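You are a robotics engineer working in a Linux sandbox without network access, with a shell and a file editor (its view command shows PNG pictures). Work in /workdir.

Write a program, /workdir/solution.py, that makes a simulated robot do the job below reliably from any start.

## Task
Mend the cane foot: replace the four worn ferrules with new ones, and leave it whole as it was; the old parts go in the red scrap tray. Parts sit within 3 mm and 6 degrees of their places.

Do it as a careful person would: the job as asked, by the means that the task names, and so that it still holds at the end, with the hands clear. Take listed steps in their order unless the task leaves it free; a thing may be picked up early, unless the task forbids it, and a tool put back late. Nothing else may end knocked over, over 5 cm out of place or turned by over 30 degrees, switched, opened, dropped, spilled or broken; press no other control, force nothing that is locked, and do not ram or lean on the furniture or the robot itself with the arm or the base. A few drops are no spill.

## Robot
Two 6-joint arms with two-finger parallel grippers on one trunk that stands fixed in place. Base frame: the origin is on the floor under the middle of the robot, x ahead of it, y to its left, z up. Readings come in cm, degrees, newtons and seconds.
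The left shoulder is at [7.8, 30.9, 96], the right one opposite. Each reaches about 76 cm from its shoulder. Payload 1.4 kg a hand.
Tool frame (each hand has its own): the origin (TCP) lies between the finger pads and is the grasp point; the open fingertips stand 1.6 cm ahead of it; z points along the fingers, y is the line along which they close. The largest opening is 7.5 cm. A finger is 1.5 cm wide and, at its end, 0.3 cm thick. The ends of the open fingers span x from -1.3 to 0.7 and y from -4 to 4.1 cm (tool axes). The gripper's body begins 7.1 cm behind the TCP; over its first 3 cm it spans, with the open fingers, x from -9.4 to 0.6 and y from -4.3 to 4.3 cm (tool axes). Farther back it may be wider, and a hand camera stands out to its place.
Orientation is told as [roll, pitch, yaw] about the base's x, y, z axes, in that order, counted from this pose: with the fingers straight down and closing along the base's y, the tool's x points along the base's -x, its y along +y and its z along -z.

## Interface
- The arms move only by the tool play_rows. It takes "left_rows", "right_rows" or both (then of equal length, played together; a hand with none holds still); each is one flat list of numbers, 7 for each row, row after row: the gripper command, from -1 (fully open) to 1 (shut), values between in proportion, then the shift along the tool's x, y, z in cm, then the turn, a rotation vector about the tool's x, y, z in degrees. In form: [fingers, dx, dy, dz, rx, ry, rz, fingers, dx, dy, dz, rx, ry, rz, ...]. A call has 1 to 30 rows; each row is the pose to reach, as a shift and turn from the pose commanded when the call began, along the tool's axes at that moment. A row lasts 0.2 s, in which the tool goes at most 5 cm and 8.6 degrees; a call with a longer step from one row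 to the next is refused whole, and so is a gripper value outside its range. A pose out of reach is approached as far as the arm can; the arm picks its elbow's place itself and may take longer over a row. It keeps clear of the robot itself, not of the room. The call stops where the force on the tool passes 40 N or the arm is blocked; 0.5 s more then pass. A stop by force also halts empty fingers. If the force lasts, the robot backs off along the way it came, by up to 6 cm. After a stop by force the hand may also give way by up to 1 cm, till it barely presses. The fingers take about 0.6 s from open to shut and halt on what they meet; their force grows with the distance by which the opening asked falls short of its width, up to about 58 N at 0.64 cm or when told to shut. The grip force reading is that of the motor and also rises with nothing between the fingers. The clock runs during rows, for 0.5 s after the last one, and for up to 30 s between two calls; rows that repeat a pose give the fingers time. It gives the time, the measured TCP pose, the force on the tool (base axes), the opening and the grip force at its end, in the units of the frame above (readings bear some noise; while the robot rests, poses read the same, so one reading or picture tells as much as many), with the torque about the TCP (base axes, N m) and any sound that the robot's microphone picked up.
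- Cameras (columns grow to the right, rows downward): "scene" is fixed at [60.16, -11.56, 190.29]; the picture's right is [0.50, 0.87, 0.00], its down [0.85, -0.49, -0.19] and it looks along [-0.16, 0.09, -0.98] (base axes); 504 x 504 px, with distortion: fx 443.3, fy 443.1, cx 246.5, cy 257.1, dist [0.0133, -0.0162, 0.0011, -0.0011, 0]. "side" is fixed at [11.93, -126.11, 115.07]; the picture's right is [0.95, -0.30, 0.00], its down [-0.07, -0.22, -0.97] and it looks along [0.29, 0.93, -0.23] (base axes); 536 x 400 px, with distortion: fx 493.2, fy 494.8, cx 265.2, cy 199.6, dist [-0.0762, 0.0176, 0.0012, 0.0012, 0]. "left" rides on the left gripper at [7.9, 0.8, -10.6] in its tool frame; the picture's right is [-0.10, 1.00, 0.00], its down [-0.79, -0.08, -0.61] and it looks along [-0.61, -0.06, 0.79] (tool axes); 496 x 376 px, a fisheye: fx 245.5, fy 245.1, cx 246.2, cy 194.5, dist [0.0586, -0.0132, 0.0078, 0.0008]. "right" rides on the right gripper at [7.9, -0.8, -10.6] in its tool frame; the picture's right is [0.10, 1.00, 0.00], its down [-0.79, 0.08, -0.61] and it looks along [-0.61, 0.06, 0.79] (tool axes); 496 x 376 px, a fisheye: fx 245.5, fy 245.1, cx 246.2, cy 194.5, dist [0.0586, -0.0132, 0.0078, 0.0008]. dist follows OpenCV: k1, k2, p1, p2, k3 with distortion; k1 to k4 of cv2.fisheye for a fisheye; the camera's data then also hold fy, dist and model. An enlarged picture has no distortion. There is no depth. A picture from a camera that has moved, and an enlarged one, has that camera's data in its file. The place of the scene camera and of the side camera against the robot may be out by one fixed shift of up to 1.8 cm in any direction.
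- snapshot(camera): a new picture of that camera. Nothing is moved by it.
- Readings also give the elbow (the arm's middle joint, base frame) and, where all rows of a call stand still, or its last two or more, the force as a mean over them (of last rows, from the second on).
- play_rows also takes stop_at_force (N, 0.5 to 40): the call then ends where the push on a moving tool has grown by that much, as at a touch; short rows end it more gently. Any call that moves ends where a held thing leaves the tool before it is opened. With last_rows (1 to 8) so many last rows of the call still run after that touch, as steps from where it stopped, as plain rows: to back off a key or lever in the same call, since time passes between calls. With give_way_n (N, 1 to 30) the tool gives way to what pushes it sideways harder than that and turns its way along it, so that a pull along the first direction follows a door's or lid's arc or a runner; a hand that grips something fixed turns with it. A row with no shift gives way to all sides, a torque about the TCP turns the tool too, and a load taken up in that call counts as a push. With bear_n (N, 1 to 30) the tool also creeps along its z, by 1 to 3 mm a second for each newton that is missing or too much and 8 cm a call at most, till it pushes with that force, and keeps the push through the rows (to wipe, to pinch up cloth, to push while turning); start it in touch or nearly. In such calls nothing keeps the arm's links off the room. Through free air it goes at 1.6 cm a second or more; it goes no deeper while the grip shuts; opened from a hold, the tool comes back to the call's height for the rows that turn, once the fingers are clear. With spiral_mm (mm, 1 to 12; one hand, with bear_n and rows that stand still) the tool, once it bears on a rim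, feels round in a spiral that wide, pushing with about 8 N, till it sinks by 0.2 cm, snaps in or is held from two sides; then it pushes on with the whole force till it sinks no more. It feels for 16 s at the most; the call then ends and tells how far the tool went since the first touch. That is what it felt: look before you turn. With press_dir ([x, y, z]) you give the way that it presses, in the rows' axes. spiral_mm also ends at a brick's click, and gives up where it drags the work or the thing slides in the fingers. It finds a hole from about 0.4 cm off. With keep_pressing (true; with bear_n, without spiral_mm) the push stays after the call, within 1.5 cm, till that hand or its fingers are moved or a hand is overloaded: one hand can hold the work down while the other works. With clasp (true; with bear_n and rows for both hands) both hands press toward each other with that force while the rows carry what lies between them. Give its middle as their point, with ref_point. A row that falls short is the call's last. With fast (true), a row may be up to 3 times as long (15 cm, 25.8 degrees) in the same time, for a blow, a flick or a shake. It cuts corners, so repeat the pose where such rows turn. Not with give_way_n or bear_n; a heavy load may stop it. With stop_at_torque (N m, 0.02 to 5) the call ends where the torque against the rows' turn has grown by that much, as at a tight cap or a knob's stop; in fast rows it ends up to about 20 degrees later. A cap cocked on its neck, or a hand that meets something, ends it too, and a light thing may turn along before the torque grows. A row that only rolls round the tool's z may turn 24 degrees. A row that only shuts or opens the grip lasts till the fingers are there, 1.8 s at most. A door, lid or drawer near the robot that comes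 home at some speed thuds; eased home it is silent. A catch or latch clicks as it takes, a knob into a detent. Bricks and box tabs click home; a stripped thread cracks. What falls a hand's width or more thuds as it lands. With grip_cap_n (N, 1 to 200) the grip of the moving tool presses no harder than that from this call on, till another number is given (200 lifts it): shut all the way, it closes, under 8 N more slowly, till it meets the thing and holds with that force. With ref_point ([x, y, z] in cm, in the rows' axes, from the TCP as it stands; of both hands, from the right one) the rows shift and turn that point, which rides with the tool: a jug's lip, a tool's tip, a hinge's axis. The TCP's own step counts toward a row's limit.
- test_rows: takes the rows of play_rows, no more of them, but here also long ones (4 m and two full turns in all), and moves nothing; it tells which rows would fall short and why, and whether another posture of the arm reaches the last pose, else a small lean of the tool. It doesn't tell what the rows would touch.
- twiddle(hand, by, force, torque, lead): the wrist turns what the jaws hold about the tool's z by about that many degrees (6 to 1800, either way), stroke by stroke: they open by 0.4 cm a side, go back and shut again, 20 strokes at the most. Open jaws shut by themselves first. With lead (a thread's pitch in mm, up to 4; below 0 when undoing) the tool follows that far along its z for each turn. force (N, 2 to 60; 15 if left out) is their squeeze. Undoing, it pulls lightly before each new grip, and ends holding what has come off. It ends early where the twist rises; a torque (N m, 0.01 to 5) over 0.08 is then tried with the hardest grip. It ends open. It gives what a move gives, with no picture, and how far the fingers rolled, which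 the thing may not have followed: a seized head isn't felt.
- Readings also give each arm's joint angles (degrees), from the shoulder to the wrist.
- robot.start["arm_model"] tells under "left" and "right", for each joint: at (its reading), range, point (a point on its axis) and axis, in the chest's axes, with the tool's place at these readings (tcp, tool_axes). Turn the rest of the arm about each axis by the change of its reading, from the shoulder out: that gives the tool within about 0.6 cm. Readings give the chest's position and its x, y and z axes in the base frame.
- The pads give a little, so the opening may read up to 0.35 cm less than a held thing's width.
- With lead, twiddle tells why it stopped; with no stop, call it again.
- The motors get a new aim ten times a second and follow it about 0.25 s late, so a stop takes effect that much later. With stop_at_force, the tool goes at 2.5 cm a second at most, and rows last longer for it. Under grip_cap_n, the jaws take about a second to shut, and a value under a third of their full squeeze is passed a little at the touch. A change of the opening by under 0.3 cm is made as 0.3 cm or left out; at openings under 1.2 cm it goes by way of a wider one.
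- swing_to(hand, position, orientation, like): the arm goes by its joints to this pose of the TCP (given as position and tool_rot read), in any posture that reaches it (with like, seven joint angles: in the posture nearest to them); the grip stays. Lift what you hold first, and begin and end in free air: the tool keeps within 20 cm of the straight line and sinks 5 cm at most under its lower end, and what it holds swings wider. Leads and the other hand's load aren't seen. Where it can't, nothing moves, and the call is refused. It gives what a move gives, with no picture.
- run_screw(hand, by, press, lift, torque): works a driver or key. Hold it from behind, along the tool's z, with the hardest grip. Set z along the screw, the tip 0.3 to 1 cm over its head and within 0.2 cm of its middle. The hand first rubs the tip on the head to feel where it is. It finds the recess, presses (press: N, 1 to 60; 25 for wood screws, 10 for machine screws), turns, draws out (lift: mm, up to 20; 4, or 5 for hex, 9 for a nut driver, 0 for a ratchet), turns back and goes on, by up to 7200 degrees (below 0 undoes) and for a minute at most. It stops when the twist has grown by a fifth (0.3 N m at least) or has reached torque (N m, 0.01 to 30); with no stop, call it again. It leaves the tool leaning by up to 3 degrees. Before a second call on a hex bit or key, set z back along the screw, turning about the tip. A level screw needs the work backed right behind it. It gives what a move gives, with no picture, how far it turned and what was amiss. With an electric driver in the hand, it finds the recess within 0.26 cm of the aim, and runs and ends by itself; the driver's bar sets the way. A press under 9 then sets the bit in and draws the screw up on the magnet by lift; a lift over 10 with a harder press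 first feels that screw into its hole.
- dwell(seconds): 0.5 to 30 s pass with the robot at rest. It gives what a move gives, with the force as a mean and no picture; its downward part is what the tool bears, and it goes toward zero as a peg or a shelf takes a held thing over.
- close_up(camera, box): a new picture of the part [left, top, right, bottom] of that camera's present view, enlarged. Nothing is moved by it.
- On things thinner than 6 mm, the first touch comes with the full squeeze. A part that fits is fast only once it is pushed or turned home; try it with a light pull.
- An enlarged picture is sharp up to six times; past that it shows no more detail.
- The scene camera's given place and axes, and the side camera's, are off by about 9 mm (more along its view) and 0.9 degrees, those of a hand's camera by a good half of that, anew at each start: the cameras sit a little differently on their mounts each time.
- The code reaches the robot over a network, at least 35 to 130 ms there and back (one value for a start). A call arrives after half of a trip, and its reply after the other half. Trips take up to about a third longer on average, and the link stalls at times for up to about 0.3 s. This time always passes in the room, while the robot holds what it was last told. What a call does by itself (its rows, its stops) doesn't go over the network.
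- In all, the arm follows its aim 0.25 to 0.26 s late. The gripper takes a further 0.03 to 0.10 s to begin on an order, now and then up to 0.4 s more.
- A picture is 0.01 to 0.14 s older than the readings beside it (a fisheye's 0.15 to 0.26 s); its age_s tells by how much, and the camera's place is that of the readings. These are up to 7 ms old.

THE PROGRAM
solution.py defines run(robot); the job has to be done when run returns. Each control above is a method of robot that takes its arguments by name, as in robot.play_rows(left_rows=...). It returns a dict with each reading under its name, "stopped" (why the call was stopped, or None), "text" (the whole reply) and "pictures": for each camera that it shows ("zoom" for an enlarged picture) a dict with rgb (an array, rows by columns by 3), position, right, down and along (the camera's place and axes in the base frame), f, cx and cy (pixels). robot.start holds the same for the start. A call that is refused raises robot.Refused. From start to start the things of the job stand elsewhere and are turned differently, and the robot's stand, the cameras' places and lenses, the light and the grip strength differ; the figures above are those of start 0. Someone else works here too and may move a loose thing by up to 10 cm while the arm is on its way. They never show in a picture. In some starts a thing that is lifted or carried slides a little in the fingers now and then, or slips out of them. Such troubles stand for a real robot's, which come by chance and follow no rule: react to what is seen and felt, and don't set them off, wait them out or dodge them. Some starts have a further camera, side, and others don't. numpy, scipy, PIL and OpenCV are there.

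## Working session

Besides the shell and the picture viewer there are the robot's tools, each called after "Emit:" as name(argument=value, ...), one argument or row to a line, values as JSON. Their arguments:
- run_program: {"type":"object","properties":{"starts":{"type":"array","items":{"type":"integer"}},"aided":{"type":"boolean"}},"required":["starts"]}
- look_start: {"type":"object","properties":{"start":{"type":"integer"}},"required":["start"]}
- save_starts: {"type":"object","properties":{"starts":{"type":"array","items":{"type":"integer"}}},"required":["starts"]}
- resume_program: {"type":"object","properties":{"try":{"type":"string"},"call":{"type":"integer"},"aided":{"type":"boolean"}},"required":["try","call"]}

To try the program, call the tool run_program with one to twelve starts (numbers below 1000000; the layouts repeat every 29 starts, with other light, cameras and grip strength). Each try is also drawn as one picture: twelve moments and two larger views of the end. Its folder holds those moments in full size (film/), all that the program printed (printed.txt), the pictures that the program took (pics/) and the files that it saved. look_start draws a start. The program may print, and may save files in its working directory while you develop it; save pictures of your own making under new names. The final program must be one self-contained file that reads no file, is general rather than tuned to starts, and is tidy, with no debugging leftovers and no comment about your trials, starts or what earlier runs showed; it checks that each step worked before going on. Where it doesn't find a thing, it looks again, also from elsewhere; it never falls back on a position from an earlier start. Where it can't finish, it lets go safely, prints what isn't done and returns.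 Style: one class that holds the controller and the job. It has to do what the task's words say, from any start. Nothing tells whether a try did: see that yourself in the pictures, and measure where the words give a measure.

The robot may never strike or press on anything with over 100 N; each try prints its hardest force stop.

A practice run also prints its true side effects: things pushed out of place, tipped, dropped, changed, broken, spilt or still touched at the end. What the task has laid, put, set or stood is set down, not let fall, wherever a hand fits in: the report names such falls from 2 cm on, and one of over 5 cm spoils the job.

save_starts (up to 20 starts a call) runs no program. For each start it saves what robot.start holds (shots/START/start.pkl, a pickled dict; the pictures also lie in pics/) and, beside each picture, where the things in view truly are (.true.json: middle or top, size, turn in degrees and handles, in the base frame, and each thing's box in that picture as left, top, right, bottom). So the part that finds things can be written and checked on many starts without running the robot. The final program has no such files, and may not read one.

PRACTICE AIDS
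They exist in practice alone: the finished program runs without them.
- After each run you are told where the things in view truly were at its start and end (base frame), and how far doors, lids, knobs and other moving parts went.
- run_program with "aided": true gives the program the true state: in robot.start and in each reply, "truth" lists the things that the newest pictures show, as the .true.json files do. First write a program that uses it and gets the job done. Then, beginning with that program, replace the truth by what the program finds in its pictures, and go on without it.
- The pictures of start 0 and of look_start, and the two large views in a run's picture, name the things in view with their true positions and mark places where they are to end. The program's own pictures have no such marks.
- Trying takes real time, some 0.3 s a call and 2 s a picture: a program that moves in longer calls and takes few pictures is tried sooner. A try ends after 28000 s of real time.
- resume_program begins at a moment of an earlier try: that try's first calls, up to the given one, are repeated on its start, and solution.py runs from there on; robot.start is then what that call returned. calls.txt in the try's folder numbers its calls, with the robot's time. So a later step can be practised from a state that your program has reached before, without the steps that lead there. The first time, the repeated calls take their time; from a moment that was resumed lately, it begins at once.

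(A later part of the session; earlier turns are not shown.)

```bash
cd /workdir && sed -n 1,400p src/e_job.py
```

```text
from d_plan import *


# ---------------------------------------------------------------- what the hand cameras see

# A finger's outline (x, distance out from the pad, z): along the curved edge, over the tip, up the back.
FINGER_EDGE = np.array([(-4.43, 0, -3.8), (-3.04, 0, -1.7), (-1.64, 0, 0.4), (-0.51, 0, 1.6), (0.55, 0, 1.49),
                        (0.55, 0.27, 1.48), (0.7, 0.43, -0.5), (0.7, 0.92, -2.2), (0.7, 1.64, -3.8)])
FINGER_ROOT = np.array([(0.7, 3.7, -7), (0.7, 0, -7), (-9, 0, -5.7)])
FERRULE_OUTLINE = solid_outline(FERRULE)
ROD_OUTLINE = joined_outline(solid_outline(ROD, 90, floor=-3.0), solid_outline(([(0.72, 0.0)],), 50))


def fit_loose(view, pos, spread, shade):
    """A ferrule at rest near pos. An outline hardly tells a tilt, so lying flat or standing is preferred to leaning."""
    flat = frame_along(ferrule_axis(rad(np.arange(0, 360, 20)), LYING))
    leaning = frame_along(ferrule_axis(*grid(rad(np.arange(0, 360, 30)), rad([60, 105]))))
    kinds = ((flat, [2, 2, 8], 0.05), (frame_along(np.array([UP, -UP])), [2, 2, 0.01], 0.05), (leaning, [6, 6, 8], 0))
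    fits = [(fit_outline(view, FERRULE_OUTLINE, pos, rots, spread, rad(lean), shade), bonus) for rots, lean, bonus in kinds]
    return max(fits, key=lambda pair: pair[0].rank + pair[1])[0]


def calibrate_lens(picture, pos, rot, opening):
    """The hand camera's pose in the tool frame: as given, and as the fingers in its picture show it to be."""
    lens = view_of(picture)
    lens.pos, lens.rot = (lens.pos - pos) @ rot, rot.T @ lens.rot
    given = lens.pos, lens.rot
    finger = FINGER_EDGE + [0, opening / 2, 0]
    fit = fit_outline(lens, line_outline([finger, finger[::-1] * [1, -1, 1]]), np.zeros(3), [np.eye(3)],
                      0.4, rad(0.5), "black")
    if fit.score > 0.35:
        lens.pos, lens.rot = (lens.pos - fit.pos) @ fit.rot, fit.rot.T @ lens.rot
    return given, lens


def cover_hull(view, corners):
    """Marks a convex thing as hiding what lies behind it."""
    edges = np.linspace(corners[:, None], corners[None], 6).reshape(-1, 3)
    cv2.fillConvexPoly(view.hidden, cv2.convexHull(np.clip(project(view, edges), -9999, 9999).astype(np.int32)), 1.0)


def arm_shadow(view, arm, joints):
    """The pixels of a fixed camera that an arm would cover."""
    centres, radii = arm_balls(arm, joints, arm.opening, arm.hold)
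    sizes = view.f[0] * (radii + 1) / np.maximum((centres - view.pos) @ view.rot[:, 2], 5)
    covered = np.zeros_like(view.hidden)
    for (u, v), size in zip(np.clip(project(view, centres), -9999, 9999), sizes):
        cv2.circle(covered, (int(u), int(v)), int(size), 1.0, -1)
    return covered


def nearby(pos, things, reach):
    """How many of the things lie within reach of a place, as seen from above."""
    return sum(np.linalg.norm((thing.pos - pos)[:2]) < reach for thing in things)


def mouth_offset(ferrule, rod):
    """How far a ferrule's mouth is above a leg's top, and how far beside it."""
    offset = ferrule.pos - 2 * ferrule.axis - rod.pos
    gap = offset @ rod.axis
    return gap, np.linalg.norm(offset - gap * rod.axis)


class CaneMender:
    """Leads both arms and does the job with them. A step that goes wrong raises RuntimeError and is taken anew."""

    def __init__(self, robot):
        self.robot = robot
        self.reading = robot.start
        self.chest = np.array(robot.start["chest position"], float)
        self.arms = [self.wake(hand) for hand in HANDS]
        self.views = {name: view_of(picture) for name, picture in robot.start["pictures"].items()}
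        self.scene_shift = np.zeros(3)      # how far the scene camera is from its given place
        self.table = self.chest[2] - 22     # a usual working height, until the cane foot is measured
        self.tabletop, self.paper = table_regions(self.views["scene"], self.table)
        self.fitter = self.helper = self.cane = self.tray = self.board = None
        self.legs, self.loose = [], []      # loose: the ferrules on the table or in the tray
        self.missed = []                    # where a hand has reached for a ferrule in vain, and how it was turned
        self.scrapped = 0
        self.survey_due = self.recovery_due = False

    def wake(self, hand):
        arm = arm_geometry(self.robot.start, hand)
        pos, rot = read_pose(self.robot.start, hand)
        arm.name, arm.opening, arm.hold, arm.parked = hand, FULL_OPENING, None, False
        arm.aim = arm.joints = inverse(arm, pos, rot)[0]
        arm.sag, arm.way, arm.friction = np.zeros(6), np.zeros(6), FRICTION.copy()
        arm.mount, arm.lens = calibrate_lens(self.robot.start["pictures"][hand], pos, rot, self.width(arm))
        return arm

    # ------------------------------------------------------------ moving

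    def pose(self, arm):
        return read_pose(self.reading, arm.name)

    def width(self, arm):
        return self.reading[arm.name + "_gripper_width"]

    def send(self, arm, aims, **options):
        """Plays one row for each commanded posture. Tells whether all of them ran."""
        fingers = float(np.clip(1 - 2 * arm.opening / FULL_OPENING, -1, 1))
        for first in range(0, len(aims), 30):
            here, frame = forward(arm, arm.aim)
            pos, rot = forward(arm, aims[first:first + 30])
            rows = np.c_[np.full(len(pos), fingers), (pos - here) @ frame, np.degrees(turn_vector(frame.T @ rot))]
            self.reading = self.robot.play_rows(**{arm.name + "_rows": rows.ravel().tolist()}, **options)
            arm.joints, arm.aim = inverse(arm, *self.pose(arm))[0], aims[first:first + 30][-1]
            if self.reading["stopped"]:
                arm.aim, arm.way = arm.joints + arm.sag, np.zeros(6)
                return False
        return True

    def follow(self, arm, stretches, pace=1.0, touch=False):
        """Leads the arm through stretches of postures, commanding ahead of them by what the joints will trail.

        Where no touch is expected, the trailing is learnt from where the arm comes to rest, and a stop is an error."""
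        before, aims = arm.joints, [arm.aim]
        for stretch in stretches:
            path = [aims[-1]]
            for joints in stretch:
                if joints is not before:
                    arm.way = np.clip(arm.way + (joints - before) / rad(0.1), -1, 1)
                path.append(joints + arm.sag + arm.friction * arm.way)
                before = joints
            aims += list(paced(arm, np.array(path), pace))
        arm.parked = False
        through = self.send(arm, np.array(aims[1:] + aims[-1:]))
        if not touch:
            if not through:
                raise RuntimeError(f"the {arm.name} arm was stopped: {self.reading['stopped']}")
            miss = np.clip(before - arm.joints, -rad(1.5), rad(1.5))
            arm.sag = np.clip(arm.sag + 0.45 * miss, -rad(4), rad(4))
            arm.friction = np.clip(arm.friction + 0.15 * miss * arm.way, 0.3 * FRICTION, 3 * FRICTION)
        return through

    def move(self, arm, pos, rot=None, **how):
        """Takes the tool straight to a pose nearby."""
        here, frame = self.pose(arm)
        parts = np.linspace(0, 1, 7)[1:, None]
        rots = turn(parts * turn_vector((frame if rot is None else rot) @ frame.T)) @ frame
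        return self.follow(arm, [inverse(arm, here + parts * (pos - here), rots)[0]], **how)

    def lift(self, arm, height=HOVER):
        pos, _ = self.pose(arm)
        self.move(arm, pos + height * UP, pace=0.6)

    def grip(self, arm, opening, force=200):
        arm.opening = opening
        self.send(arm, np.array([arm.aim] * 2), grip_cap_n=force)

    def bear(self, arm, joints, force):
        """From a posture at which the tool is held fast, pulls straight up with that force (below zero: pushes)."""
        return self.follow(arm, [[joints + strain(arm, joints, force * UP)]], pace=0.3, touch=True)

    def travel(self, arm, goal, without=()):
        """Takes the arm to a posture, round whatever is in the way."""
        other = self.arms[arm is self.arms[0]]
        room = self.room(without)
        centres, radii = arm_balls(other, other.joints, other.opening)
        room.blocks += [block(centre, [0, 0, 0], rounding=radius + 3) for centre, radius in zip(centres[-24::2], radii[-24::2])]
        stretches = route(room, arm, goal)
        if stretches is None:
            raise RuntimeError(f"no free way for the {arm.name} arm")
        self.follow(arm, [stretch[1:] for stretch in stretches])

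    def hover(self, arm, pos, rot, height=HOVER, without=()):
        """Brings the tool over a pose, with the other arm out of the way."""
        for other in self.arms:
            if other is not arm and not other.parked:
                self.park(other)
        self.travel(arm, inverse(arm, pos + height * UP, rot)[0], without)

    def park(self, arm, wanted=None):
        """Draws an arm in, where it hides the least of the wanted places from the scene camera."""
        view = self.views["scene"]
        pixels = project(view, np.dstack([PLAN_XY, np.full(PLAN_XY.shape[:2], self.table)])[::6, ::6])
        wanted = self.work_area() if wanted is None else wanted
        outward = np.sign(arm.base[1] - self.chest[1])
        postures = [np.r_[outward * rad(bearing), TUCKED] for bearing in (30, 45, 15, 0, -20, -40)]
        costs = [np.sum(sample(arm_shadow(view, arm, joints), pixels) * wanted[::6, ::6]) + 3 * k
                 for k, joints in enumerate(postures)]
        goal = postures[int(np.argmin(costs))]
        if np.abs(goal - arm.joints).max() > rad(5):
            self.travel(arm, goal)
        arm.parked = True

    # ------------------------------------------------------------ looking

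    def look(self, camera, point=None, radius=None):
        """A view in the base frame; with a point, an enlarged one of the ball around it."""
        arm = next((arm for arm in self.arms if arm.name == camera), None)
        if point is None:
            view = view_of(self.robot.snapshot(camera=camera)["pictures"][camera])
        else:
            wide = self.views[camera] if arm is None else arm.lens
            if arm is not None:
                pos, rot = self.pose(arm)
                point = (point - pos) @ rot
            size = np.array(wide.rgb.shape[1::-1])
            half = np.clip(wide.f[0] * radius / np.linalg.norm(point - wide.pos), size[0] / 12, size.min() / 2 - 1)
            middle = np.clip(project(wide, point), half, size - half)
            box = [int(edge) for edge in np.r_[middle - half, middle + half]]
            view = view_of(self.robot.close_up(camera=camera, box=box)["pictures"]["zoom"])
        view.camera = camera
        if arm is None:
            view.pos = view.pos + self.scene_shift
            for each in self.arms:
                view.hidden = np.maximum(view.hidden, arm_shadow(view, each, each.joints))
            if point is None:
                self.views[camera] = view
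            return view
        rot = view.rot @ arm.mount[1].T
        pos = view.pos - rot @ arm.mount[0]
        view.pos, view.rot, view.tool = pos + rot @ arm.lens.pos, rot @ arm.lens.rot, (pos, rot)
        finger = np.vstack([FINGER_EDGE, FINGER_ROOT]) + [0, self.width(arm) / 2, 0]
        for corners in (finger, finger * [1, -1, 1], np.c_[tuple(grid([-9.4, 0.7], [-6, 6], [-7, -10]))]):
            cover_hull(view, pos + corners @ rot.T)
        return view

    def work_area(self):
        near = np.min([np.linalg.norm(PLAN_XY - arm.base[:2], axis=2) for arm in self.arms], axis=0) < 72
        return (near & (self.paper < 0)) * np.where(self.tabletop > 0, 1.0, 0.3 * (self.tabletop > -25))

    def scene_views(self):
        """Pictures of the scene camera, the arms each time uncovering what they hid before."""
        wanted = self.work_area()
        for _ in range(3):
            for arm in self.arms:
                self.park(arm, wanted)
            view = self.look("scene")
            yield view
            wanted = wanted * np.where(plan_of(view, self.table, view.hidden) > 0.5, 5, 0.2)

    def hand_views(self):
        """Pictures of the hand cameras from above the table."""
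        for arm in self.arms:
            for bearing in rad([-40, 0, 40]):
                pos, rot = arm.base + 36 * heading(bearing) + (self.table + 26) * UP, tool_rotation(bearing, 0.1)
                if plan_value(self.tabletop, pos[None])[0] > -15:
                    self.hover(arm, pos, rot, 0)
                    yield self.look(arm.name)

    def find_cane(self):
        for view in self.scene_views():
            tops, _ = guess_cane(view, self.table + FOOT_HEIGHT)
            zoom = self.look("scene", tops.mean(axis=0), 14)
            fits = [fit_outline(zoom, FERRULE_OUTLINE, top - 2 * UP, [np.eye(3)], [0.4, 0.4, 0.3], 0.005, "grey", tries=2)
                    for top in tops]
            good = np.array([fit.score for fit in fits]) > 0.4
            if good.sum() >= 3:
                break
        else:
            raise RuntimeError("the cane foot is not to be seen")
        seen = on_level(zoom, project(zoom, [fit.pos + 1.5 * UP for fit in fits]), tops[0, 2] - 0.5)[good] @ [1, 1j, 0]
        stretch, middle = np.polyfit(LEG_PLACES[good] @ [1, 1j, 0], seen, 1)
        middle = zoom.pos + ([middle.real, middle.imag, tops[0, 2] - 0.5] - zoom.pos) / abs(stretch)
        self.table = middle[2] + 0.5 - FOOT_HEIGHT
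        self.cane = Record(pos=np.r_[middle[:2], self.table], rot=turn(np.angle(stretch) * UP))
        self.fitter, self.helper = sorted(self.arms, key=lambda arm: np.linalg.norm(arm.base - self.cane.pos))
        self.legs = [Record(pos=self.cane.pos + self.cane.rot @ place + (FOOT_HEIGHT - 2) * UP, state="worn", seat=None)
                     for place in LEG_PLACES]
        self.legs.sort(key=lambda leg: np.linalg.norm(leg.pos - self.fitter.base))
        self.tabletop, self.paper = table_regions(view, self.table)

    def register(self):
        """Finds how far the scene camera is off, by looking at a ferrule from close by."""
        leg = self.legs[0]
        pos, rot, _ = self.leg_grasp(leg)
        expected = leg.pos
        for height, spread in ((9.0, 1.8), (HOVER, 0.8)):
            self.hover(self.fitter, pos + expected - leg.pos, rot, height, [leg])
            seen = self.sight_on_leg(expected, spread, "grey")
            if seen.score < 0.4:
                raise RuntimeError("the hand camera doesn't see the ferrule that the scene camera shows")
            expected = seen.pos
        shift = expected - leg.pos
        self.scene_shift, self.table = self.scene_shift + shift, self.table + shift[2]
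        for thing in (self.cane, self.views["scene"], *self.legs):
            thing.pos = thing.pos + shift
        leg.seat = leg.pos
        self.map_table(self.views["scene"])

    def map_table(self, view):
        self.tabletop, self.paper = table_regions(view, self.table)
        board = find_board(view, self.table)
        if self.board is None or board.score > 0.8 * self.board.score:
            self.board = board
        tray = find_tray(view, self.table, self.tabletop > -15)
        if tray.share > 0.5:
            for ferrule in filter(self.in_tray, self.loose):
                ferrule.pos = ferrule.pos + tray.pos - self.tray.pos
            self.tray = tray

    def in_tray(self, ferrule):
        return self.tray is not None and bool(depth_in_tray(self.tray, ferrule.pos) > 0.5)

    def survey(self):
        """Finds the tray, what each leg wears, and all ferrules that are not on a leg or in a hand."""
        found = []
        for k, view in enumerate(chain(self.scene_views(), self.hand_views())):
            if k == 0 or (self.tray is None and view.camera == "scene"):
                self.map_table(view)
                self.inspect_legs()
            self.add_ferrules(view, found)
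            if self.tray is not None and not self.unaccounted(found):
                break
        hidden = [old for old in self.loose if old.worn and self.in_tray(old) and not nearby(old.pos, found, 2.8)]
        self.loose, self.survey_due = found + hidden[:max(self.scrapped - sum(map(self.in_tray, found)), 0)], False

    def unaccounted(self, loose):
        """How many of the eight ferrules are neither among these nor on a leg, in a hand or in the tray."""
        held = [arm.hold for arm in self.arms if arm.hold]
        loose = [ferrule for ferrule in loose if self.misses(ferrule) < 2]
        new = sum(not thing.worn for thing in loose + held) + sum(leg.state in ("loose", "done") for leg in self.legs)
        worn = sum(thing.worn for thing in loose + held) + sum(leg.state == "worn" for leg in self.legs)
        worn += max(self.scrapped - sum(thing.worn and self.in_tray(thing) for thing in loose), 0)
        return max(4 - new, 0) + max(4 - worn, 0)

    def misses(self, ferrule):
        return nearby(ferrule.pos, self.missed, 2.2)

    def inspect_legs(self):
        view = self.look("scene", self.cane.pos + FOOT_HEIGHT * UP, 13)
        for leg in self.legs:
            if sample(view.hidden, project(view, leg.pos[None]))[0] < 0.5:
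                wears = leg_wears(view, leg.pos + 2 * UP)
                if wears != "new":
                    leg.state = wears
                elif leg.state != "done":
                    leg.state = "loose"

    def add_ferrules(self, view, found):
        """Takes a closer look at each spot that may be a loose ferrule."""
        spots = rubber_spots(plan_of(view, self.table + 1.5)) * np.sqrt(self.work_area())
        spots *= plan_of(view, self.table + 1.5, view.hidden) < 0.5
        zoom = None
        for x, y, strength in peaks(spots, 24, 2.5):
            spot = np.array([x, y, self.table + 1.5])
            if strength < (0.16 if self.unaccounted(found) else 0.35):
                break
            if self.on_cane(view, spot) or nearby(spot, found, 2.2):
                continue
            if zoom is None or not in_picture(zoom, project(zoom, spot + 3.5 * heading(np.arange(6)))).all():
                zoom = self.look(view.camera, spot, 9)
            fit = fit_loose(zoom, spot, [0.5, 0.5, 0.4], "grey")
            pos = self.at_rest(zoom, fit)
            if fit.score > 0.72 and not nearby(pos, found, 2.2):
                found.append(Record(pos=pos, axis=fit.axis, worn=looks_worn(zoom, fit)))

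    def on_cane(self, view, spot):
        """Whether what shows at this spot is a part of the cane foot or its clamp."""
        ray = np.linspace(spot, spot + (view.pos - spot) * FOOT_HEIGHT / (view.pos - spot)[2], 12)
        return any(distance_to(part, ray).min() < 0 for part in self.cane_blocks())

    def at_rest(self, view, ferrule):
        """The place on a ferrule's line of sight at which it rests on the table or the peg board."""
        ends = ferrule.pos + np.outer([-1.6, 1.6], ferrule.axis)
        inside = np.abs((ends - self.board.pos) @ turn(self.board.yaw * UP))[:, :2].max(axis=1) < BOARD_HALF - 0.4
        height = self.table + resting_height(ferrule.axis) + BOARD_HEIGHT * inside.all()
        return on_level(view, project(view, ferrule.pos), height)

    def sight_on_leg(self, pos, spread, shade):
        view = self.look(self.fitter.name, pos, 2.8 + 2 * np.max(spread))
        return fit_outline(view, FERRULE_OUTLINE, pos, [np.eye(3)], spread, rad([2.5, 2.5, 0.01]), shade)

    # ------------------------------------------------------------ what is in the way

    def cane_blocks(self, without=()):
        blocks = [block(self.cane.pos + 2 * UP, [6.2, 6.2, 2.2], self.cane.rot)]
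        for leg in self.legs:
            bend = np.r_[leg.pos[:2], self.table + 5.6]
            blocks.append(bar(self.cane.pos + 4.6 * UP, bend, 1.0))
            if not any(leg is other for other in without):
                blocks.append(bar(bend + 2 * UP, leg.pos + UP, 1.7))
        return blocks

    def room(self, without=()):
        """Everything that a hand has to keep clear of, but for the things it is after."""
        blocks = [block(self.chest + [3, 0, -7], [11, 38, 3]), bar(self.chest - 60 * UP, self.chest + 70 * UP, 8)]
        if self.cane:
            blocks += self.cane_blocks(without)
        if self.tray:
            rot = turn(self.tray.yaw * UP)
            for side in ([1, 0], [-1, 0], [0, 1], [0, -1]):
                middle = self.tray.pos + rot @ np.r_[side * TRAY_HALF, TRAY_HEIGHT / 2]
                blocks.append(block(middle, np.r_[np.abs(side[::-1]) * TRAY_HALF, TRAY_HEIGHT / 2], rot))
        if self.board:
            rot = turn(self.board.yaw * UP)
            blocks.append(block(self.board.pos, [BOARD_HALF, BOARD_HALF, BOARD_HEIGHT], rot, soft=True))
            blocks += [block(self.board.pos + rot @ peg, [0, 0, 2.1], rounding=0.8, soft=True) for peg in PEG_PLACES]
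        blocks += [bar(other.pos - 0.8 * other.axis, other.pos + other.axis, 1.6, soft=True)
                   for other in self.loose if not any(other is thing for thing in without)]
        return Record(table=self.table, paper=self.paper, blocks=blocks)

    # ------------------------------------------------------------ taking the worn ferrules off

    def leg_grasp(self, leg):
        """The tool's pose and hold for a ferrule on a leg: nearly upright, where the arm is stiffest along the leg."""
        slopes = rad(np.arange(0, 46, 3))
        holds = [hold_across(slope, pinch=np.array([-0.4, 0, 0.2])) for slope in slopes]
```

```bash
cd /workdir && sed -n 400,800p src/e_job.py
```

```text
        holds = [hold_across(slope, pinch=np.array([-0.4, 0, 0.2])) for slope in slopes]
        costs, pos, rot = best_poses(self.room([leg]), self.fitter, holds, leg.pos[None], UP[None], rises=(0, 3, 6))
        best = int(np.argmin(costs[:, 0] + 12 * (slopes - rad(12)) ** 2))
        if not np.isfinite(costs[best, 0]):
            raise RuntimeError("a leg is out of reach")
        return pos[best, 0], rot[best, 0], holds[best]

    def take_hold(self, arm, hold, seen, rot, force):
        """Goes down round a ferrule that the hand camera has just seen, and shuts the fingers on it."""
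        pos = seen.pos - rot @ hold.pos
        arm.opening = hold.width + 1.6
        self.move(arm, pos, rot, pace=0.5)
        if np.linalg.norm(self.pose(arm)[0] - pos) > 0.3:
            self.move(arm, pos, rot, touch=True)
        self.grip(arm, 0, force)
        if self.width(arm) > hold.width + 0.1:
            self.grip(arm, 0, force)
        if not 1.9 < self.width(arm) < hold.width + 0.3:
            raise RuntimeError(f"the {arm.name} hand shut on {self.width(arm):.1f} cm, which is no ferrule")

    def pull_off(self, leg):
        arm = self.fitter
        pos, rot, hold = self.leg_grasp(leg)
        arm.opening = FULL_OPENING
        self.hover(arm, pos, rot, without=[leg])
        seen = self.sight_on_leg(leg.pos, 0.8, "grey")
        if seen.score < 0.45:
            raise RuntimeError("a worn ferrule is not to be seen on its leg")
        leg.seat = seen.pos
        self.take_hold(arm, hold, seen, turn_between(UP, seen.axis) @ rot, FIRM_GRIP)
        (start, rot), joints = self.pose(arm), arm.joints
        for force in (24, 32, 40):
            self.bear(arm, joints, force)
            if self.pose(arm)[0][2] - start[2] > 2:
                break
        else:
            self.bear(arm, joints, 0)
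            raise RuntimeError("a worn ferrule doesn't come off")
        self.check_hold(arm)
        leg.state, hold.worn = "bare", True
        arm.hold = hold
        self.move(arm, start + max(6, self.pose(arm)[0][2] - start[2]) * UP, rot, pace=0.6, touch=True)

    def scrap(self, arm):
        """Sets the worn ferrule in the hand down on a free part of the tray's floor."""
        if self.tray is None:
            raise RuntimeError("the scrap tray is not to be seen")
        pos, rot = self.tray_pose(arm)
        self.hover(arm, pos, rot, 6)
        if tray_has_moved(self.look("scene"), self.tray):
            self.survey()
            pos, rot = self.tray_pose(arm)
            self.hover(arm, pos, rot, 6)
        self.set_down(arm, pos, rot)
        self.scrapped += 1

    def tray_pose(self, arm):
        x, y, way, tilt = grid(np.linspace(-6.5, 6.5, 8), np.linspace(-4, 4, 5), rad(np.arange(-180, 180, 15)),
                               rad(np.arange(0, 61, 10)))
        rot = tool_rotation(way, tilt)
        axes = rot @ arm.hold.axis
        places = self.tray.pos + np.c_[x, y, 0.4 + resting_height(axes)] @ turn(self.tray.yaw * UP).T
        pos = places - rot @ arm.hold.pos
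        costs = pose_costs(self.room(), arm, pos, rot, arm.hold.width + 1.0, rises=(0, 3, 6))
        costs += np.linalg.norm(rot - self.pose(arm)[1], axis=(1, 2)) + 0.02 * np.linalg.norm(pos - self.pose(arm)[0], axis=1)
        for other in self.loose:
            costs += 2 * np.maximum(5 - np.linalg.norm(places - other.pos, axis=1), 0) ** 2
        best = int(np.argmin(costs))
        if not np.isfinite(costs[best]):
            raise RuntimeError("the scrap tray is out of reach")
        return pos[best], rot[best]

    def set_down(self, arm, pos, rot):
        hold = arm.hold
        self.move(arm, pos - 0.2 * UP, rot, pace=0.5, touch=True)
        self.check_hold(arm)
        self.grip(arm, hold.width + 1.0)
        arm.hold = None
        self.loose.append(Record(pos=pos + rot @ hold.pos, axis=rot @ hold.axis, worn=hold.worn))
        self.lift(arm, 6)

    def check_hold(self, arm):
        if self.width(arm) < 1.5:
            raise RuntimeError(f"a ferrule has slipped out of the {arm.name} hand")

    # ------------------------------------------------------------ bringing the new ferrules

    def fitting_poses(self, leg, holds):
        """For each hold: the cost and the tool's pose for putting a ferrule on a leg with both in side view."""
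        room = self.room([leg])
        for other in self.legs:
            if other is not leg:
                in_line = leg.pos + 14 * unit(leg.pos - other.pos)
                room.blocks.append(bar(in_line - 3 * UP, in_line + 6 * UP, 1.0, soft=True))
        costs, pos, rot = best_poses(room, self.fitter, holds, leg.pos[None], UP[None], rises=(0, 3, 5.5))
        tilts = np.arcsin(-rot[:, 0, 2, 0])
        usable = np.array([abs(hold.axis[1]) < 0.3 and abs((hold.pos - PINCH) @ hold.axis + HEAD) < 1.1 for hold in holds])
        return np.where(usable & (tilts > rad(38)), costs[:, 0], np.inf), pos[:, 0], rot[:, 0]

    def way_stations(self, leg, ferrule=None):
        """Free places to lay a ferrule down, each with an axis and the cost of getting it from there onto the leg."""
        room = self.room([ferrule])
        spots = np.dstack([PLAN_XY, np.full(PLAN_XY.shape[:2], self.table + 1.4)])
        space = np.min([distance_to(obstacle, spots) for obstacle in room.blocks] + [self.tabletop, -self.paper], axis=0)
        reaches = [np.linalg.norm(PLAN_XY - arm.base[:2], axis=2) for arm in (self.fitter, self.helper)]
        bother = (0.1 * np.maximum(8 - space, 0) ** 2 + 0.02 * np.linalg.norm(spots - leg.pos, axis=2)
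                  + 0.01 * np.maximum(np.min(reaches, axis=0) - 44, 0) ** 2)
        usable = (space > 4) & (reaches[0] < 58)
        spots = np.vstack([peaks(np.where(usable & some, -bother, -9), 8, 5) for some in (reaches[1] < 56, reaches[1] >= 56)])
        spots = spots[spots[:, 2] > -8]
        if not len(spots):
            raise RuntimeError("no room to lay a ferrule down")
        spot, way = grid(np.arange(len(spots)), rad(np.arange(0, 360, 20)))
        axes, holds = ferrule_axis(way, LYING), HEAD_HOLDS[::2]
        places = np.c_[spots[spot, :2], self.table + resting_height(axes)]
        handling = np.array([best_poses(room, arm, holds, places, axes, rises=(0, HOVER))[0]
                             for arm in (self.fitter, self.helper)])
        onward = np.min(handling[0] + self.fitting_poses(leg, holds)[0][:, None], axis=0, initial=30) - spots[spot, 2]
        for _ in range(2):
            relayed = handling + RELAY + np.min(handling + onward, axis=2, keepdims=True)
            onward = np.minimum(onward, relayed.min(axis=(0, 1)) - spots[spot, 2])
        # A ferrule that can't be laid flat is let go tilted, and sinks onto its side.
        best = np.argsort(onward.reshape(len(spots), -1))[:, :3] + np.flatnonzero(way == 0)[:, None]
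        tilted, tilt = grid(best.ravel(), rad([100, 115]))
        station, tilt = np.r_[np.arange(len(spot)), tilted], np.r_[np.full(len(spot), LYING), tilt]
        axes = ferrule_axis(way[station], tilt)
        return np.c_[places[station, :2], self.table + resting_height(axes)], axes, onward[station] + 10 * (tilt - LYING)

    def plan_pick(self, ferrule, leg):
        """The arm, hold and tool rotation for a loose ferrule that make the rest of its way the easiest."""
        room, options, stations = self.room([ferrule]), [], None
        for arm in (self.fitter, self.helper):
            costs, _, rot = best_poses(room, arm, HOLDS, ferrule.pos[None], ferrule.axis[None])
            costs = costs[:, 0] + [hold.cost for hold in HOLDS]
            for miss in self.missed:
                costs += 3 * nearby(ferrule.pos, [miss], 2.2) * (np.linalg.norm(rot[:, 0] - miss.rot, axis=(1, 2)) < 0.6)
            possible = np.flatnonzero(costs < costs.min() + 6)
            if not len(possible):
                continue
            holds = [HOLDS[k] for k in possible]
            if ferrule.worn:
                onward = np.full(len(holds), 0.0 if arm is self.fitter else 9.0)
            else:
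                stations = stations or self.way_stations(leg, ferrule)
                onward = best_poses(room, arm, holds, *stations[:2], rises=(0, HOVER))[0]
                onward = RELAY + np.min(onward + stations[2], axis=1)
                if arm is self.fitter:
                    onward = np.minimum(onward, self.fitting_poses(leg, holds)[0])
            options += [(costs[k] + rest, arm, HOLDS[k], rot[k, 0]) for k, rest in zip(possible, onward)]
        if not any(np.isfinite(option[0]) for option in options):
            raise RuntimeError("no way to pick up a ferrule")
        return min(options, key=lambda option: option[0])[1:]

    def fetch(self, ferrule, leg):
        """Picks a loose ferrule up. If it lies otherwise than thought, the grasp is planned anew."""
        for _ in range(3):
            arm, hold, rot = self.plan_pick(ferrule, leg)
            arm.opening = FULL_OPENING
            self.hover(arm, ferrule.pos - rot @ hold.pos, rot, without=[ferrule])
            view = self.look(arm.name, ferrule.pos, 5.5)
            seen = fit_loose(view, ferrule.pos, [1.0, 1.0, 0.7], "grey" if ferrule.worn else "black")
            as_thought = np.linalg.norm(seen.pos - ferrule.pos) < 2.5 and angle_between(seen.axis, ferrule.axis) < rad(14)
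            if as_thought or seen.score < 0.6:
                break
            ground = np.clip(seen.pos[2] - resting_height(seen.axis), self.table, self.table + BOARD_HEIGHT)
            ferrule.axis, ferrule.pos = seen.axis, np.r_[seen.pos[:2], ground + resting_height(seen.axis)]
        self.missed.append(Record(pos=ferrule.pos, rot=rot))
        if seen.score < 0.6 or not as_thought:
            raise RuntimeError("a ferrule is not where it was seen")
        self.take_hold(arm, hold, seen, turn_between(ferrule.axis, seen.axis) @ rot, LIGHT_GRIP)
        self.missed.pop()
        arm.hold = Record(**vars(hold), worn=ferrule.worn, offered=False)
        self.loose = [other for other in self.loose if other is not ferrule]
        self.lift(arm)
        self.check_hold(arm)

    def lay_down(self, arm, leg):
        places, axes, onward = self.way_stations(leg)
        costs, pos, rot = best_poses(self.room(), arm, [arm.hold], places, axes)
        best = int(np.argmin(costs[0] + onward))
        if not np.isfinite(costs[0, best]):
            raise RuntimeError("no way to lay a ferrule down")
        self.hover(arm, pos[0, best], rot[0, best], 3)
        self.set_down(arm, pos[0, best], rot[0, best])
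        self.survey_due = abs(axes[best, 2] - np.cos(LYING)) > 0.1

    # ------------------------------------------------------------ putting the new ferrules on

    def sight_held(self, leg_top, spread):
        """A view of the ferrule in the fitter's hand and of the leg's top, and that ferrule's pose. Updates the hold."""
        arm, hold = self.fitter, self.fitter.hold
        self.check_hold(arm)
        pos, rot = self.pose(arm)
        ends = np.array([pos + rot @ hold.pos + 1.5 * UP, leg_top - 2.2 * UP])
        view = self.look(arm.name, ends.mean(axis=0), np.linalg.norm(ends[0] - ends[1]) / 2 + spread)
        pos, rot = view.tool
        for pivot in rad([0, -20, 20, -40, 40]):
            swing = turn([0, pivot, 0])
            fit = fit_outline(view, FERRULE_OUTLINE, pos + rot @ (PINCH + swing @ (hold.pos - PINCH)),
                              [frame_along(rot @ swing @ hold.axis)], [0.35, 0.1, 0.35], rad([1, 5, 1]), "black", frame=rot)
            held = fit if pivot == 0 or fit.score > held.score + 0.03 else held
            if held.score > 0.72:
                break
        if held.score < 0.45:
            raise RuntimeError("the ferrule in the hand is not to be seen")
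        hold.pos, hold.axis = (held.pos - pos) @ rot, held.axis @ rot
        cover_hull(view, held.pos + np.vstack([r * heading(np.arange(12) * np.pi / 6) + s * UP
                                               for r, s in ((1.3, -2.05), (1.7, 2))]) @ held.rot.T)
        return view, held

    def put_on(self, leg, pos, rot):
        """Lines the ferrule's mouth up with the leg by sight, slides it on and lets go."""
        arm = self.fitter
        arm.hold.offered = True
        rod, axes = Record(pos=leg.seat + (SOCKET_DEPTH - 2) * UP), []
        self.hover(arm, pos + leg.seat - leg.pos, rot, SOCKET_DEPTH + 3.3, [leg])
        for attempt in range(12):
            spread = 0.25 if attempt else 0.8
            view, held = self.sight_held(rod.pos, spread)
            rod = fit_outline(view, ROD_OUTLINE, rod.pos, [np.eye(3)], spread, rad([2.5, 2.5, 0.01]), "other")
            if rod.score < 0.5:
                raise RuntimeError("the bare leg is not to be seen")
            axes.append(rod.axis)
            rod.axis = unit(np.median(axes + [UP], axis=0))
            gap, aside = mouth_offset(held, rod)
            if 0 < gap < 1.0 and aside < 0.1 + 0.01 * attempt and angle_between(held.axis, rod.axis) < rad(5):
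                if self.slide_on(rod, gap):
                    break
                gap = -1.0
            if gap < 0.1:
                self.move(arm, self.pose(arm)[0] + (1.0 - gap) * UP, touch=True)
            rot = turn_between(rot @ arm.hold.axis, rod.axis) @ rot
            if rot[2, 2] > -np.cos(rad(78)):
                raise RuntimeError("a ferrule has swung round in the fingers")
            self.sink_to(arm, rod.pos + 2.5 * rod.axis - rot @ arm.hold.pos, rot)
        else:
            raise RuntimeError("a ferrule doesn't go onto its leg")
        self.grip(arm, 5.0)
        arm.hold, leg.state = None, "loose"
        self.lift(arm, 4)

    def slide_on(self, rod, gap):
        """Lowers the ferrule over the leg in two stages, looking after each. Tells whether it went on."""
        arm = self.fitter
        for depth in (0.9, 2.2):
            self.move(arm, self.pose(arm)[0] - (gap + depth) * UP, pace=0.2, touch=True)
            gap, aside = mouth_offset(self.sight_held(rod.pos, 0.25)[1], rod)
            if gap > -0.45 * depth or aside > 0.7:
                return False
        return True

    def sink_to(self, arm, pos, rot):
        """Comes to a pose from above, every joint always from the same side, so that it then sinks straight on."""
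        goal, above = inverse(arm, np.array([pos, pos + UP]), np.array([rot, rot]))[0]
        side = np.where(np.abs(above - goal) > rad(0.1), np.sign(above - goal), 1)
        back = goal + side * np.maximum(np.abs(above - goal), rad(0.6))
        self.follow(arm, [[back], [goal]], pace=0.3)

    def press_home(self, leg):
        """Takes the ferrule anew from above and pushes it home. If no snap is heard, tries it with a light pull."""
        arm = self.fitter
        pos, rot, hold = self.leg_grasp(leg)
        arm.opening = FULL_OPENING
        self.hover(arm, pos, rot, without=[leg])
        seen = self.sight_on_leg(leg.seat + 0.3 * UP, [0.4, 0.4, 0.6], "black")
        if seen.score < 0.45:
            raise RuntimeError("a new ferrule hasn't stayed on its leg")
        self.take_hold(arm, hold, seen, turn_between(UP, seen.axis) @ rot, FIRM_GRIP)
        self.bear(arm, arm.joints, -8)
        joints = arm.joints
        for force in (20, 26, 31, 36, 41):
            through = self.bear(arm, joints, -force)
            fast = "heard: snap" in self.reading["text"]
            if fast or not through:
                break
        if not fast:
            self.bear(arm, joints, 0)
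            height = self.pose(arm)[0][2]
            self.bear(arm, joints, 6)
            fast = self.pose(arm)[0][2] - height < 0.45
        self.bear(arm, joints, -3)
        self.grip(arm, 5.0)
        self.lift(arm)
        if not fast:
            raise RuntimeError("a new ferrule doesn't hold on its leg")
        leg.state = "done"

    # ------------------------------------------------------------ the job

    def step(self):
        """Does the next thing that is due. Tells whether there was one."""
        def leg_that_is(state):
            return next((leg for leg in self.legs if leg.state == state), None)

        def effort(ferrule):
            return np.linalg.norm(ferrule.pos - self.cane.pos) + 50 * self.misses(ferrule)

        holder = next((arm for arm in self.arms if arm.hold), None)
        strays = [each for each in self.loose if each.worn and not self.in_tray(each) and self.misses(each) < 3]
        spares = [each for each in self.loose if not each.worn]
        leg = leg_that_is("bare")
        if self.recovery_due:
            self.recover()
        elif not any(leg.seat is not None for leg in self.legs):
            self.find_cane()
            self.register()
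        elif self.survey_due:
            self.survey()
        elif holder and holder.hold.worn:
            self.scrap(holder)
            self.survey_due = not leg_that_is("worn")
        elif holder:
            self.deliver(holder, leg)
        elif leg_that_is("worn"):
            self.pull_off(leg_that_is("worn"))
        elif strays:
            self.fetch(min(strays, key=effort), None)
        elif leg_that_is("loose"):
            self.press_home(leg_that_is("loose"))
            self.survey_due = not (leg and spares)
        elif leg and spares:
            self.fetch(min(spares, key=effort), leg)
        else:
            return False
        return True

    def deliver(self, arm, leg):
        """Puts the new ferrule in the hand on the leg, or else lays it down where it can be taken better."""
        leg = leg or self.legs[0]
        cost, pos, rot = (part[0] for part in self.fitting_poses(leg, [arm.hold]))
        if arm is self.fitter and leg.state == "bare" and np.isfinite(cost) and not arm.hold.offered:
            self.put_on(leg, pos, rot)
        else:
            self.lay_down(arm, leg)

    def recover(self):
        """After a step has gone wrong: frees the hands that hold nothing loose, and has the table looked over."""
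        self.recovery_due, self.survey_due = False, bool(self.board)
        for arm in self.arms:
            if arm.hold:
                self.send(arm, np.array([arm.aim] * 8))
                arm.hold = arm.hold if self.width(arm) > 1.5 else None
            if not arm.hold and arm.opening < 3:
                self.grip(arm, 5.0)
            pos, _ = self.pose(arm)
            if pos[2] < self.table + FOOT_HEIGHT + 4 and not arm.parked:
                self.move(arm, pos + 4 * UP, touch=True)

    def withdraw(self):
        """Sets down whatever is still held and draws both arms in."""
        for arm in self.arms:
            if arm.hold:
                self.lay_down(arm, self.legs[0])
        for arm in self.arms:
            self.park(arm)

    def attempt(self, action):
        """What the action returns, or None if it goes wrong."""
        try:
            return action()
        except (RuntimeError, self.robot.Refused) as mishap:
            print("Trouble:", mishap)
            self.recovery_due = True
            return None

    def run(self):
        mishaps = 0
        for _ in range(120):
            busy = self.attempt(self.step)
            mishaps += busy is None
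            if busy is False or mishaps > 14:
                break
        if self.recovery_due:
            self.attempt(self.recover)
        self.attempt(self.withdraw)
        fitted = sum(leg.state == "done" for leg in self.legs)
        if fitted < 4 or self.scrapped < 4:
            print(f"Not done: {4 - fitted} new ferrules are not fitted, {max(4 - self.scrapped, 0)} worn ones not scrapped.")
        else:
            print("Done: four new ferrules are fitted, and the worn ones are in the scrap tray.")


def run(robot):
    CaneMender(robot).run()
```

```bash
cd /workdir && cat dev/dbg.py dev/mkexp.py dev/s1.py dev/lg.py dev/build.py; cat /tmp/x1.py; cat runs/011_start4/printed.txt | cut -c1-260 | head -60
```

```text
# ---- development logging (not part of the final program)
import time as _time, pickle as _pickle, traceback as _tb
np.set_printoptions(suppress=True, linewidth=200, precision=2)
_LOG = []
_fit = fit_outline
_JOB = []
def _t():
    return _JOB[0].reading.get("t", 0) if _JOB else 0
def fit_outline(view, outline, pos, rots, spread, lean, shade, **k):
    r = _fit(view, outline, pos, rots, spread, lean, shade, **k)
    kind = "ferrule" if outline is FERRULE_OUTLINE else "rod" if outline is ROD_OUTLINE else "fingers"
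    if kind == "ferrule" and len(rots) > 1: return r
    _LOG.append(("fit", getattr(view, "number", -1), kind, dict(pos=pos, rots=np.array(rots), spread=spread, lean=lean, shade=shade, **k), vars(r).copy()))
    print(f"      fit#{getattr(view, 'number', -1)} {kind} {r.score:.2f} at {r.pos} d {r.pos - pos} axis {r.axis}")
    return r
_fl = fit_loose
def fit_loose(view, pos, spread, shade):
    r = _fl(view, pos, spread, shade)
    _LOG.append(("fit", view.number, "ferrule", dict(pos=pos, spread=spread, shade=shade), vars(r).copy()))
    print(f"      loose#{view.number} {r.score:.2f} at {r.pos} d {r.pos - pos} axis {r.axis}"); return r
_lw, _ft, _wn, _tm = leg_wears, find_tray, looks_worn, tray_has_moved
def leg_wears(view, top):
    r = _lw(view, top); _LOG.append(("leg", view.number, top, r)); print("      leg", r); return r
def find_tray(view, table, area):
    r = _ft(view, table, area); _LOG.append(("tray", getattr(view, "number", -1), table, vars(r).copy()))
    print(f"      tray#{getattr(view, 'number', -1)}", r); return r
def tray_has_moved(view, tray):
    r = _tm(view, tray); print("      tray moved", r); return r
class Logged(CaneMender):
    def __init__(self, robot):
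        self.calls = 0
        super().__init__(robot)
        _JOB[:] = [self]
    def look(self, camera, point=None, radius=None):
        v = super().look(camera, point, radius)
        self.calls += 1
        v.number = self.calls
        d = {k: x for k, x in vars(v).items() if k not in ("slopes", "rgb", "hidden")}
        d["hidden"] = cv2.imencode(".png", v.hidden.astype(np.uint8))[1]
        _LOG.append(("view", self.calls, d, {a.name: a.joints for a in self.arms}, self.reading.get("truth")))
        return v
    def send(self, arm, aims, *more, **how):
        if _t() > 620: raise TimeoutError("development cap")
        ok = super().send(arm, aims, *more, **how)
        self.calls += -(-len(aims) // 30)
        r = self.reading
        _LOG.append(("play", self.calls, arm.name, aims, arm.joints, {k: x for k, x in r.items() if k not in ("pictures", "text")}))
        heard = [l for l in r.get("text", "").split("\n") if "sound" in l or "heard" in l or "click" in l or "thud" in l]
        if not ok or heard: print("      STOP" if not ok else "      HEARD", self.calls, r["stopped"], heard)
        return ok
    def follow(self, arm, stretches, pace=1.0, touch=False):
        ok = super().follow(arm, stretches, pace, touch)
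        p, R = forward(arm, np.array(stretches[-1][-1])); q, S = self.pose(arm)
        print(f"    {self.calls} t{_t():.0f} {arm.name[0]} at {q} t {np.degrees(np.arcsin(-S[2, 0])):.0f} az {np.degrees(np.arctan2(-S[0, 1], S[1, 1])):.0f} miss {q - p} F {self.reading[arm.name + '_force']} w {self.width(arm)}" + (" touch" if touch else ""))
        return ok
def _wrap(name):
    def method(self, *a, **k):
        t0 = _time.process_time()
        print(f"{name} #{self.calls} t{_t():.0f}", *[x.pos for x in a if hasattr(x, "pos")])
        r = getattr(CaneMender, name)(self, *a, **k)
        if name == "survey": print("   loose", [(f.pos.round(1).tolist(), "worn" if f.worn else "new") for f in self.loose], "tray", self.tray and self.tray.pos, "board", self.board.pos)
        if name == "register": print("   shift", self.scene_shift, "cane", self.cane.pos, "tray", self.tray)
        if name == "plan_pick": print("   ->", r[0].name, "hold", r[1].pos, r[1].axis, f"cpu {_time.process_time() - t0:.1f}")
        return r
    setattr(Logged, name, method)
for _n in "find_cane register survey pull_off scrap fetch plan_pick lay_down put_on press_home recover".split(): _wrap(_n)
def _log_tail():
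    print(("." * 99 + "\n") * 0, end="")
def run(robot):
    t0 = _time.time()
    try:
        Logged(robot).run()
    except Exception:
        print(_tb.format_exc())
    finally:
        if type(robot).__name__ != "Mock": _pickle.dump(_LOG, open("log.pkl", "wb"))
        _log_tail()
        print(f"END calls {_JOB[0].calls} t {_t():.0f} cpu {_time.process_time():.0f} wall {_time.time() - t0:.0f}")
"""python dev/mkexp.py RUN call hand body.py -> solution.py for resume_program"""
import sys,re;sys.path.insert(0,'/workdir/dev')
from lg import *
run,call,hand,body=sys.argv[1:5];call=int(call)
n=int(run.split('start')[1]);d=pickle.load(open(f'/workdir/shots/{n}/start.pkl','rb'));a=arm_geometry(d,hand)
V,F,P=load(run);aim=[p for p in P if p[1]<=call and p[2]==hand][-1][3][-1]
src=''.join(re.sub(r'^from \w_\w+ import \*\n','',open(f'/workdir/src/{m}.py').read()) for m in('a_geom','b_arm','c_scene','d_plan'))
src+=f'''
np.set_printoptions(suppress=True,linewidth=200,precision=1)
H={hand!r}
arm=Record(base=np.array({a.base.tolist()}),shoulder={complex(a.shoulder)},links=np.array({a.links.tolist()}),wrist=np.array({a.wrist.tolist()}),limits=np.array({a.limits.tolist()}),aim=np.array({aim.tolist()}))
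def play(robot,aims,g=1,show=True,**o):
    here,frame=forward(arm,arm.aim);pos,rot=forward(arm,np.array(aims))
    rows=np.c_[np.full(len(pos),g),(pos-here)@frame,np.degrees(turn_vector(frame.T@rot))]
    r=robot.play_rows(**{{H+'_rows':rows.ravel().tolist()}},**o);arm.joints=inverse(arm,*read_pose(r,H))[0];arm.aim=aims[-1];arm.r=r
    if show: print(r['t'],len(aims),'at',r[H+'_position'],'lead',np.degrees(arm.aim-arm.joints),'F',r[H+'_force'],'w',r[H+'_gripper_width'],r[H+'_finger_force'],r['stopped'],[l for l in r['text'].split('\\n') if 'heard' in l])
    if r['stopped']: arm.aim=arm.joints
    return r
'''+open(body).read()
open('/workdir/solution.py','w').write(src)
from lg import *
from sum import truth
np.set_printoptions(suppress=True,linewidth=200,precision=2)
for run in sys.argv[1:]:
    V,F,P=load(run);T=truth(int(run.split('start')[1])%29);legs=np.array([t['centre'] for t in T if t['name']=='worn ferrule'])
    for f in F:
        if f.kind!='rod': continue
        v=V[f.n];hs=[h for h in F if h.n==f.n and h.kind=='ferrule'];h=hs[0]
        for g in hs[1:]:
            if g.score>h.score+.03: h=g
        r=[p for p in P if p[1]<f.n][-1][5];w=r[v.camera+'_gripper_width'];ff=r[v.camera+'_finger_force']
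        new=[t for t in (v.truth or []) if t['name']=='new ferrule' and t['centre'][2]>84.6]
        if not new: print(f.n,'no truth');continue
        t=new[0];leg=legs[np.argmin(np.linalg.norm(legs-f.pos,axis=1))]+.8*UP
        fw=unit((f.pos-v.pos)*[1,1,0]);B=np.array([fw,np.cross(UP,fw),UP])
        print(f.n,'w %.2f ff %.1f tilt %2.0f'%(w,ff,np.degrees(np.arcsin(-v.tool[1][2,0]))),'sc %.2f %.2f'%(h.score,f.score),'err',B@((h.pos-f.pos)-(t['centre']-leg)),'true',B@(t['centre']-leg),'ttilt',t['tilt'],'ax',(B@h.axis)[:2],(B@f.axis)[:2],t['size'])
import sys,pickle,glob
sys.path.insert(0,'/workdir/src');sys.path.insert(0,'/workdir/dev')
from e_job import *
import e_job
from vis import draw,sheet,label
def load(run):
    L=pickle.load(open(f'/workdir/runs/{run}/log.pkl','rb'))
    V={};files=sorted((f for f in glob.glob(f'/workdir/runs/{run}/pics/*.png') if '/000_' not in f),key=lambda f:int(f.split('/')[-1].split('_')[0]))
    for e in L:
        if e[0]=='view':
            d=dict(e[2]);d['rgb']=cv2.imread(files[len(V)])[...,::-1].copy();d['hidden']=cv2.imdecode(d['hidden'],0).astype(np.float32);d['slopes']={}
            V[e[1]]=Record(**d,joints=e[3],truth=e[4])
    F=[Record(n=e[1],kind=e[2],args=e[3],**e[4]) for e in L if e[0]=='fit']
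    P=[e for e in L if e[0]=='play']
    return V,F,P
def outline_of(f): return FERRULE_OUTLINE if f.kind=='ferrule' else ROD_OUTLINE
def show(V,F,ns,size=320,gamma=.7,plain=False):
    ims=[]
    for n in ns:
        v=V[n];fs=[f for f in F if f.n==n]
        im=draw(v,[] if plain else [(outline_of(f),f.pos,f.rot,(0,255,0) if f.kind=='ferrule' else (0,255,255)) for f in fs],size/v.rgb.shape[1],gamma)
        ims.append(label(im,f'{n} '+' '.join(f'{f.score:.2f}' for f in fs)))
    return ims
if __name__=='__main__':
    ims=[];size=int(sys.argv[2])
    for a in sys.argv[3:]:
        if '_' in a: V,F,P=load(a)
        else: ims+=show(V,F,[abs(int(a))],size,plain=a[0]=='-')
    sheet(ims,int(sys.argv[1]))
import re,sys
parts=[open(f'/workdir/src/{n}.py').read() for n in('a_geom','b_arm','c_scene','d_plan','e_job')]
s=parts[0]+''.join(re.sub(r'^from \w+ import \*\n','',p) for p in parts[1:])
for extra in sys.argv[1:]: s+='\n\n'+open(f'/workdir/dev/{extra}.py').read()
open('/workdir/solution.py','w').write(s)
def run(robot):
    r=play(robot,[arm.aim]);print(r['text']);print(list(r.keys()))
    q=arm.joints;q0=arm.aim
    def ramp(F,n,hold=1):
        goal=q0+strain(arm,q,F*UP);return play(robot,list(np.linspace(arm.aim,goal,n+1)[1:])+[goal]*hold)
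    print('steps down')
    for F in(-10,-18,-24,-30,-36,-42):
        r=ramp(F,3)
        if r['stopped']: print(r['text']);break
    q0=arm.joints if r['stopped'] else q0
    ramp(0,10)
    print('steps up')
    for F in(10,18,22,26,30,34,38):
        r=ramp(F,3)
        if r['stopped'] or 'pop' in r['text']: print(r['text']);break
    r=play(robot,[arm.aim]*3)
    r=robot.swing_to(hand=H,position=r[H+'_position'],orientation=r[H+'_tool_rot'],like=r[H+'_joint angles']);print(r['text'])
76.1 1 at [60.53, 16.21, 85.58] lead [-0.1 -1.5 -0.1  0.4  0.9  0.7] F [-0.1, -0.8, 3.5] w 3.08 50.8 None []
t: 76.1
left_position: [60.53, 16.21, 85.58]
left_tool_rot: [2.3, -32.3, -16.3]
left_force: [-0.1, -0.8, 3.5]
left_mean force: [0.36, -0.38, 3.68]
left_wrist_torque: [-0.09, 0.12, 0.04]
left_gripper_width: 3.08
left_finger_force: 50.8
left_joint angles: [14.8, 50.3, 0.0, 64.0, 33.4, 91.5, -1.3]
left_elbow: [27.6, 24.3, 112.9]
right_position: [24.41, -40.76, 102.31]
right_tool_rot: [0.7, -17.4, -31.3]
right_force: [1.5, -0.3, 0.4]
right_mean force: [0.74, -0.08, 0.68]
right_wrist_torque: [-0.05, 0.0, -0.08]
right_gripper_width: 7.5
right_finger_force: 0.0
right_joint angles: [-30.8, -18.2, 0.0, 109.5, 71.4, 89.5, 0.5]
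right_elbow: [0.6, -26.79, 121.1]
left joints allow a turn about the tool's z of: [120.0, -120.0]
chest position: [-0.01, 0.02, 95.99]
chest axes: [[1.0, 0.0, 0.0001], [0.0, 1.0, 0.0], [-0.0001, 0.0, 1.0]]
['stopped', 'text', 't', 'left_position', 'left_tool_rot', 'left_force', 'left_mean force', 'left_wrist_torque', 'left_gripper_width', 'left_finger_force', 'left_joint angles', 'left_elbow', 'right_position', 'right_tool_rot', 'right_force', 'right_mean force'
steps down
77.6 4 at [60.38, 16.22, 85.38] lead [-0.  -5.2 -2.4 -4.7  0.6  0.6] F [1.2, 0.1, 14.0] w 3.08 51.1 None []
79.0 4 at [60.11, 16.31, 85.1] lead [-0.  -8.2 -4.3 -8.3  0.4  0.5] F [-2.6, 0.6, 21.3] w 3.08 51.5 None []
80.9 4 at [60.5, 16.18, 85.52] lead [ -0.1 -10.6  -6.2 -11.9   0.4   0.5] F [-1.6, 1.3, 2.6] w 3.08 50.9 stopped in row 4 (left hand): the arm was blocked; the commanded pose is now the measured one []
t: 80.9
left_position: [60.5, 16.18, 85.52]
left_tool_rot: [2.2, -32.1, -16.3]
left_force: [-1.6, 1.3, 2.6]
left_wrist_torque: [-0.04, -0.17, 0.04]
left_gripper_width: 3.08
left_finger_force: 50.9
left_joint angles: [14.7, 50.4, 0.0, 63.9, 33.6, 91.3, -1.3]
left_elbow: [27.59, 24.28, 112.8]
right_position: [24.4, -40.77, 102.3]
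right_tool_rot: [0.6, -17.3, -31.3]
right_force: [0.4, -0.3, -0.4]
right_wrist_torque: [-0.01, 0.02, 0.03]
right_gripper_width: 7.5
right_finger_force: 0.0
right_joint angles: [-30.8, -18.2, 0.0, 109.5, 71.4, 89.6, 0.5]
right_elbow: [0.6, -26.79, 121.1]
left joints allow a turn about the tool's z of: [120.0, -120.0]
chest position: [-0.02, 0.02, 95.99]
chest axes: [[1.0, 0.0, 0.0002], [0.0, 1.0, 0.0], [-0.0002, 0.0, 1.0]]
stops so far: 1
stopped in row 4 (left hand): the arm was blocked; the commanded pose is now the measured one
83.7 11 at [60.51, 16.17, 85.57] lead [ 0.  -0.1  0.1 -0.1 -0.   0. ] F [-0.8, 0.4, 2.3] w 3.08 51.0 None []
steps up
85.1 4 at [60.63, 16.14, 85.81] lead [0.  3.6 2.5 5.  0.3 0.1] F [-8.0, 2.2, -8.8] w 3.08 51.3 None []
86.6 4 at [60.75, 16.2, 86.01] lead [-0.1  6.6  4.3  9.1  0.4  0.2] F [-12.2, 3.7, -17.5] w 3.08 51.2 None []
88.5 4 at [60.55, 16.22, 85.71] lead [-0.   8.4  5.3 11.5  0.5  0.2] F [1.3, -0.1, -1.7] w 3.08 51.2 stopped in row 4 (left hand): the arm was blocked; the commanded pose is now the measured one []
t: 88.5
left_position: [60.55, 16.22, 85.71]
left_tool_rot: [2.2, -32.3, -16.2]
left_force: [1.3, -0.1, -1.7]
left_wrist_torque: [-0.04, 0.14, -0.04]
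```

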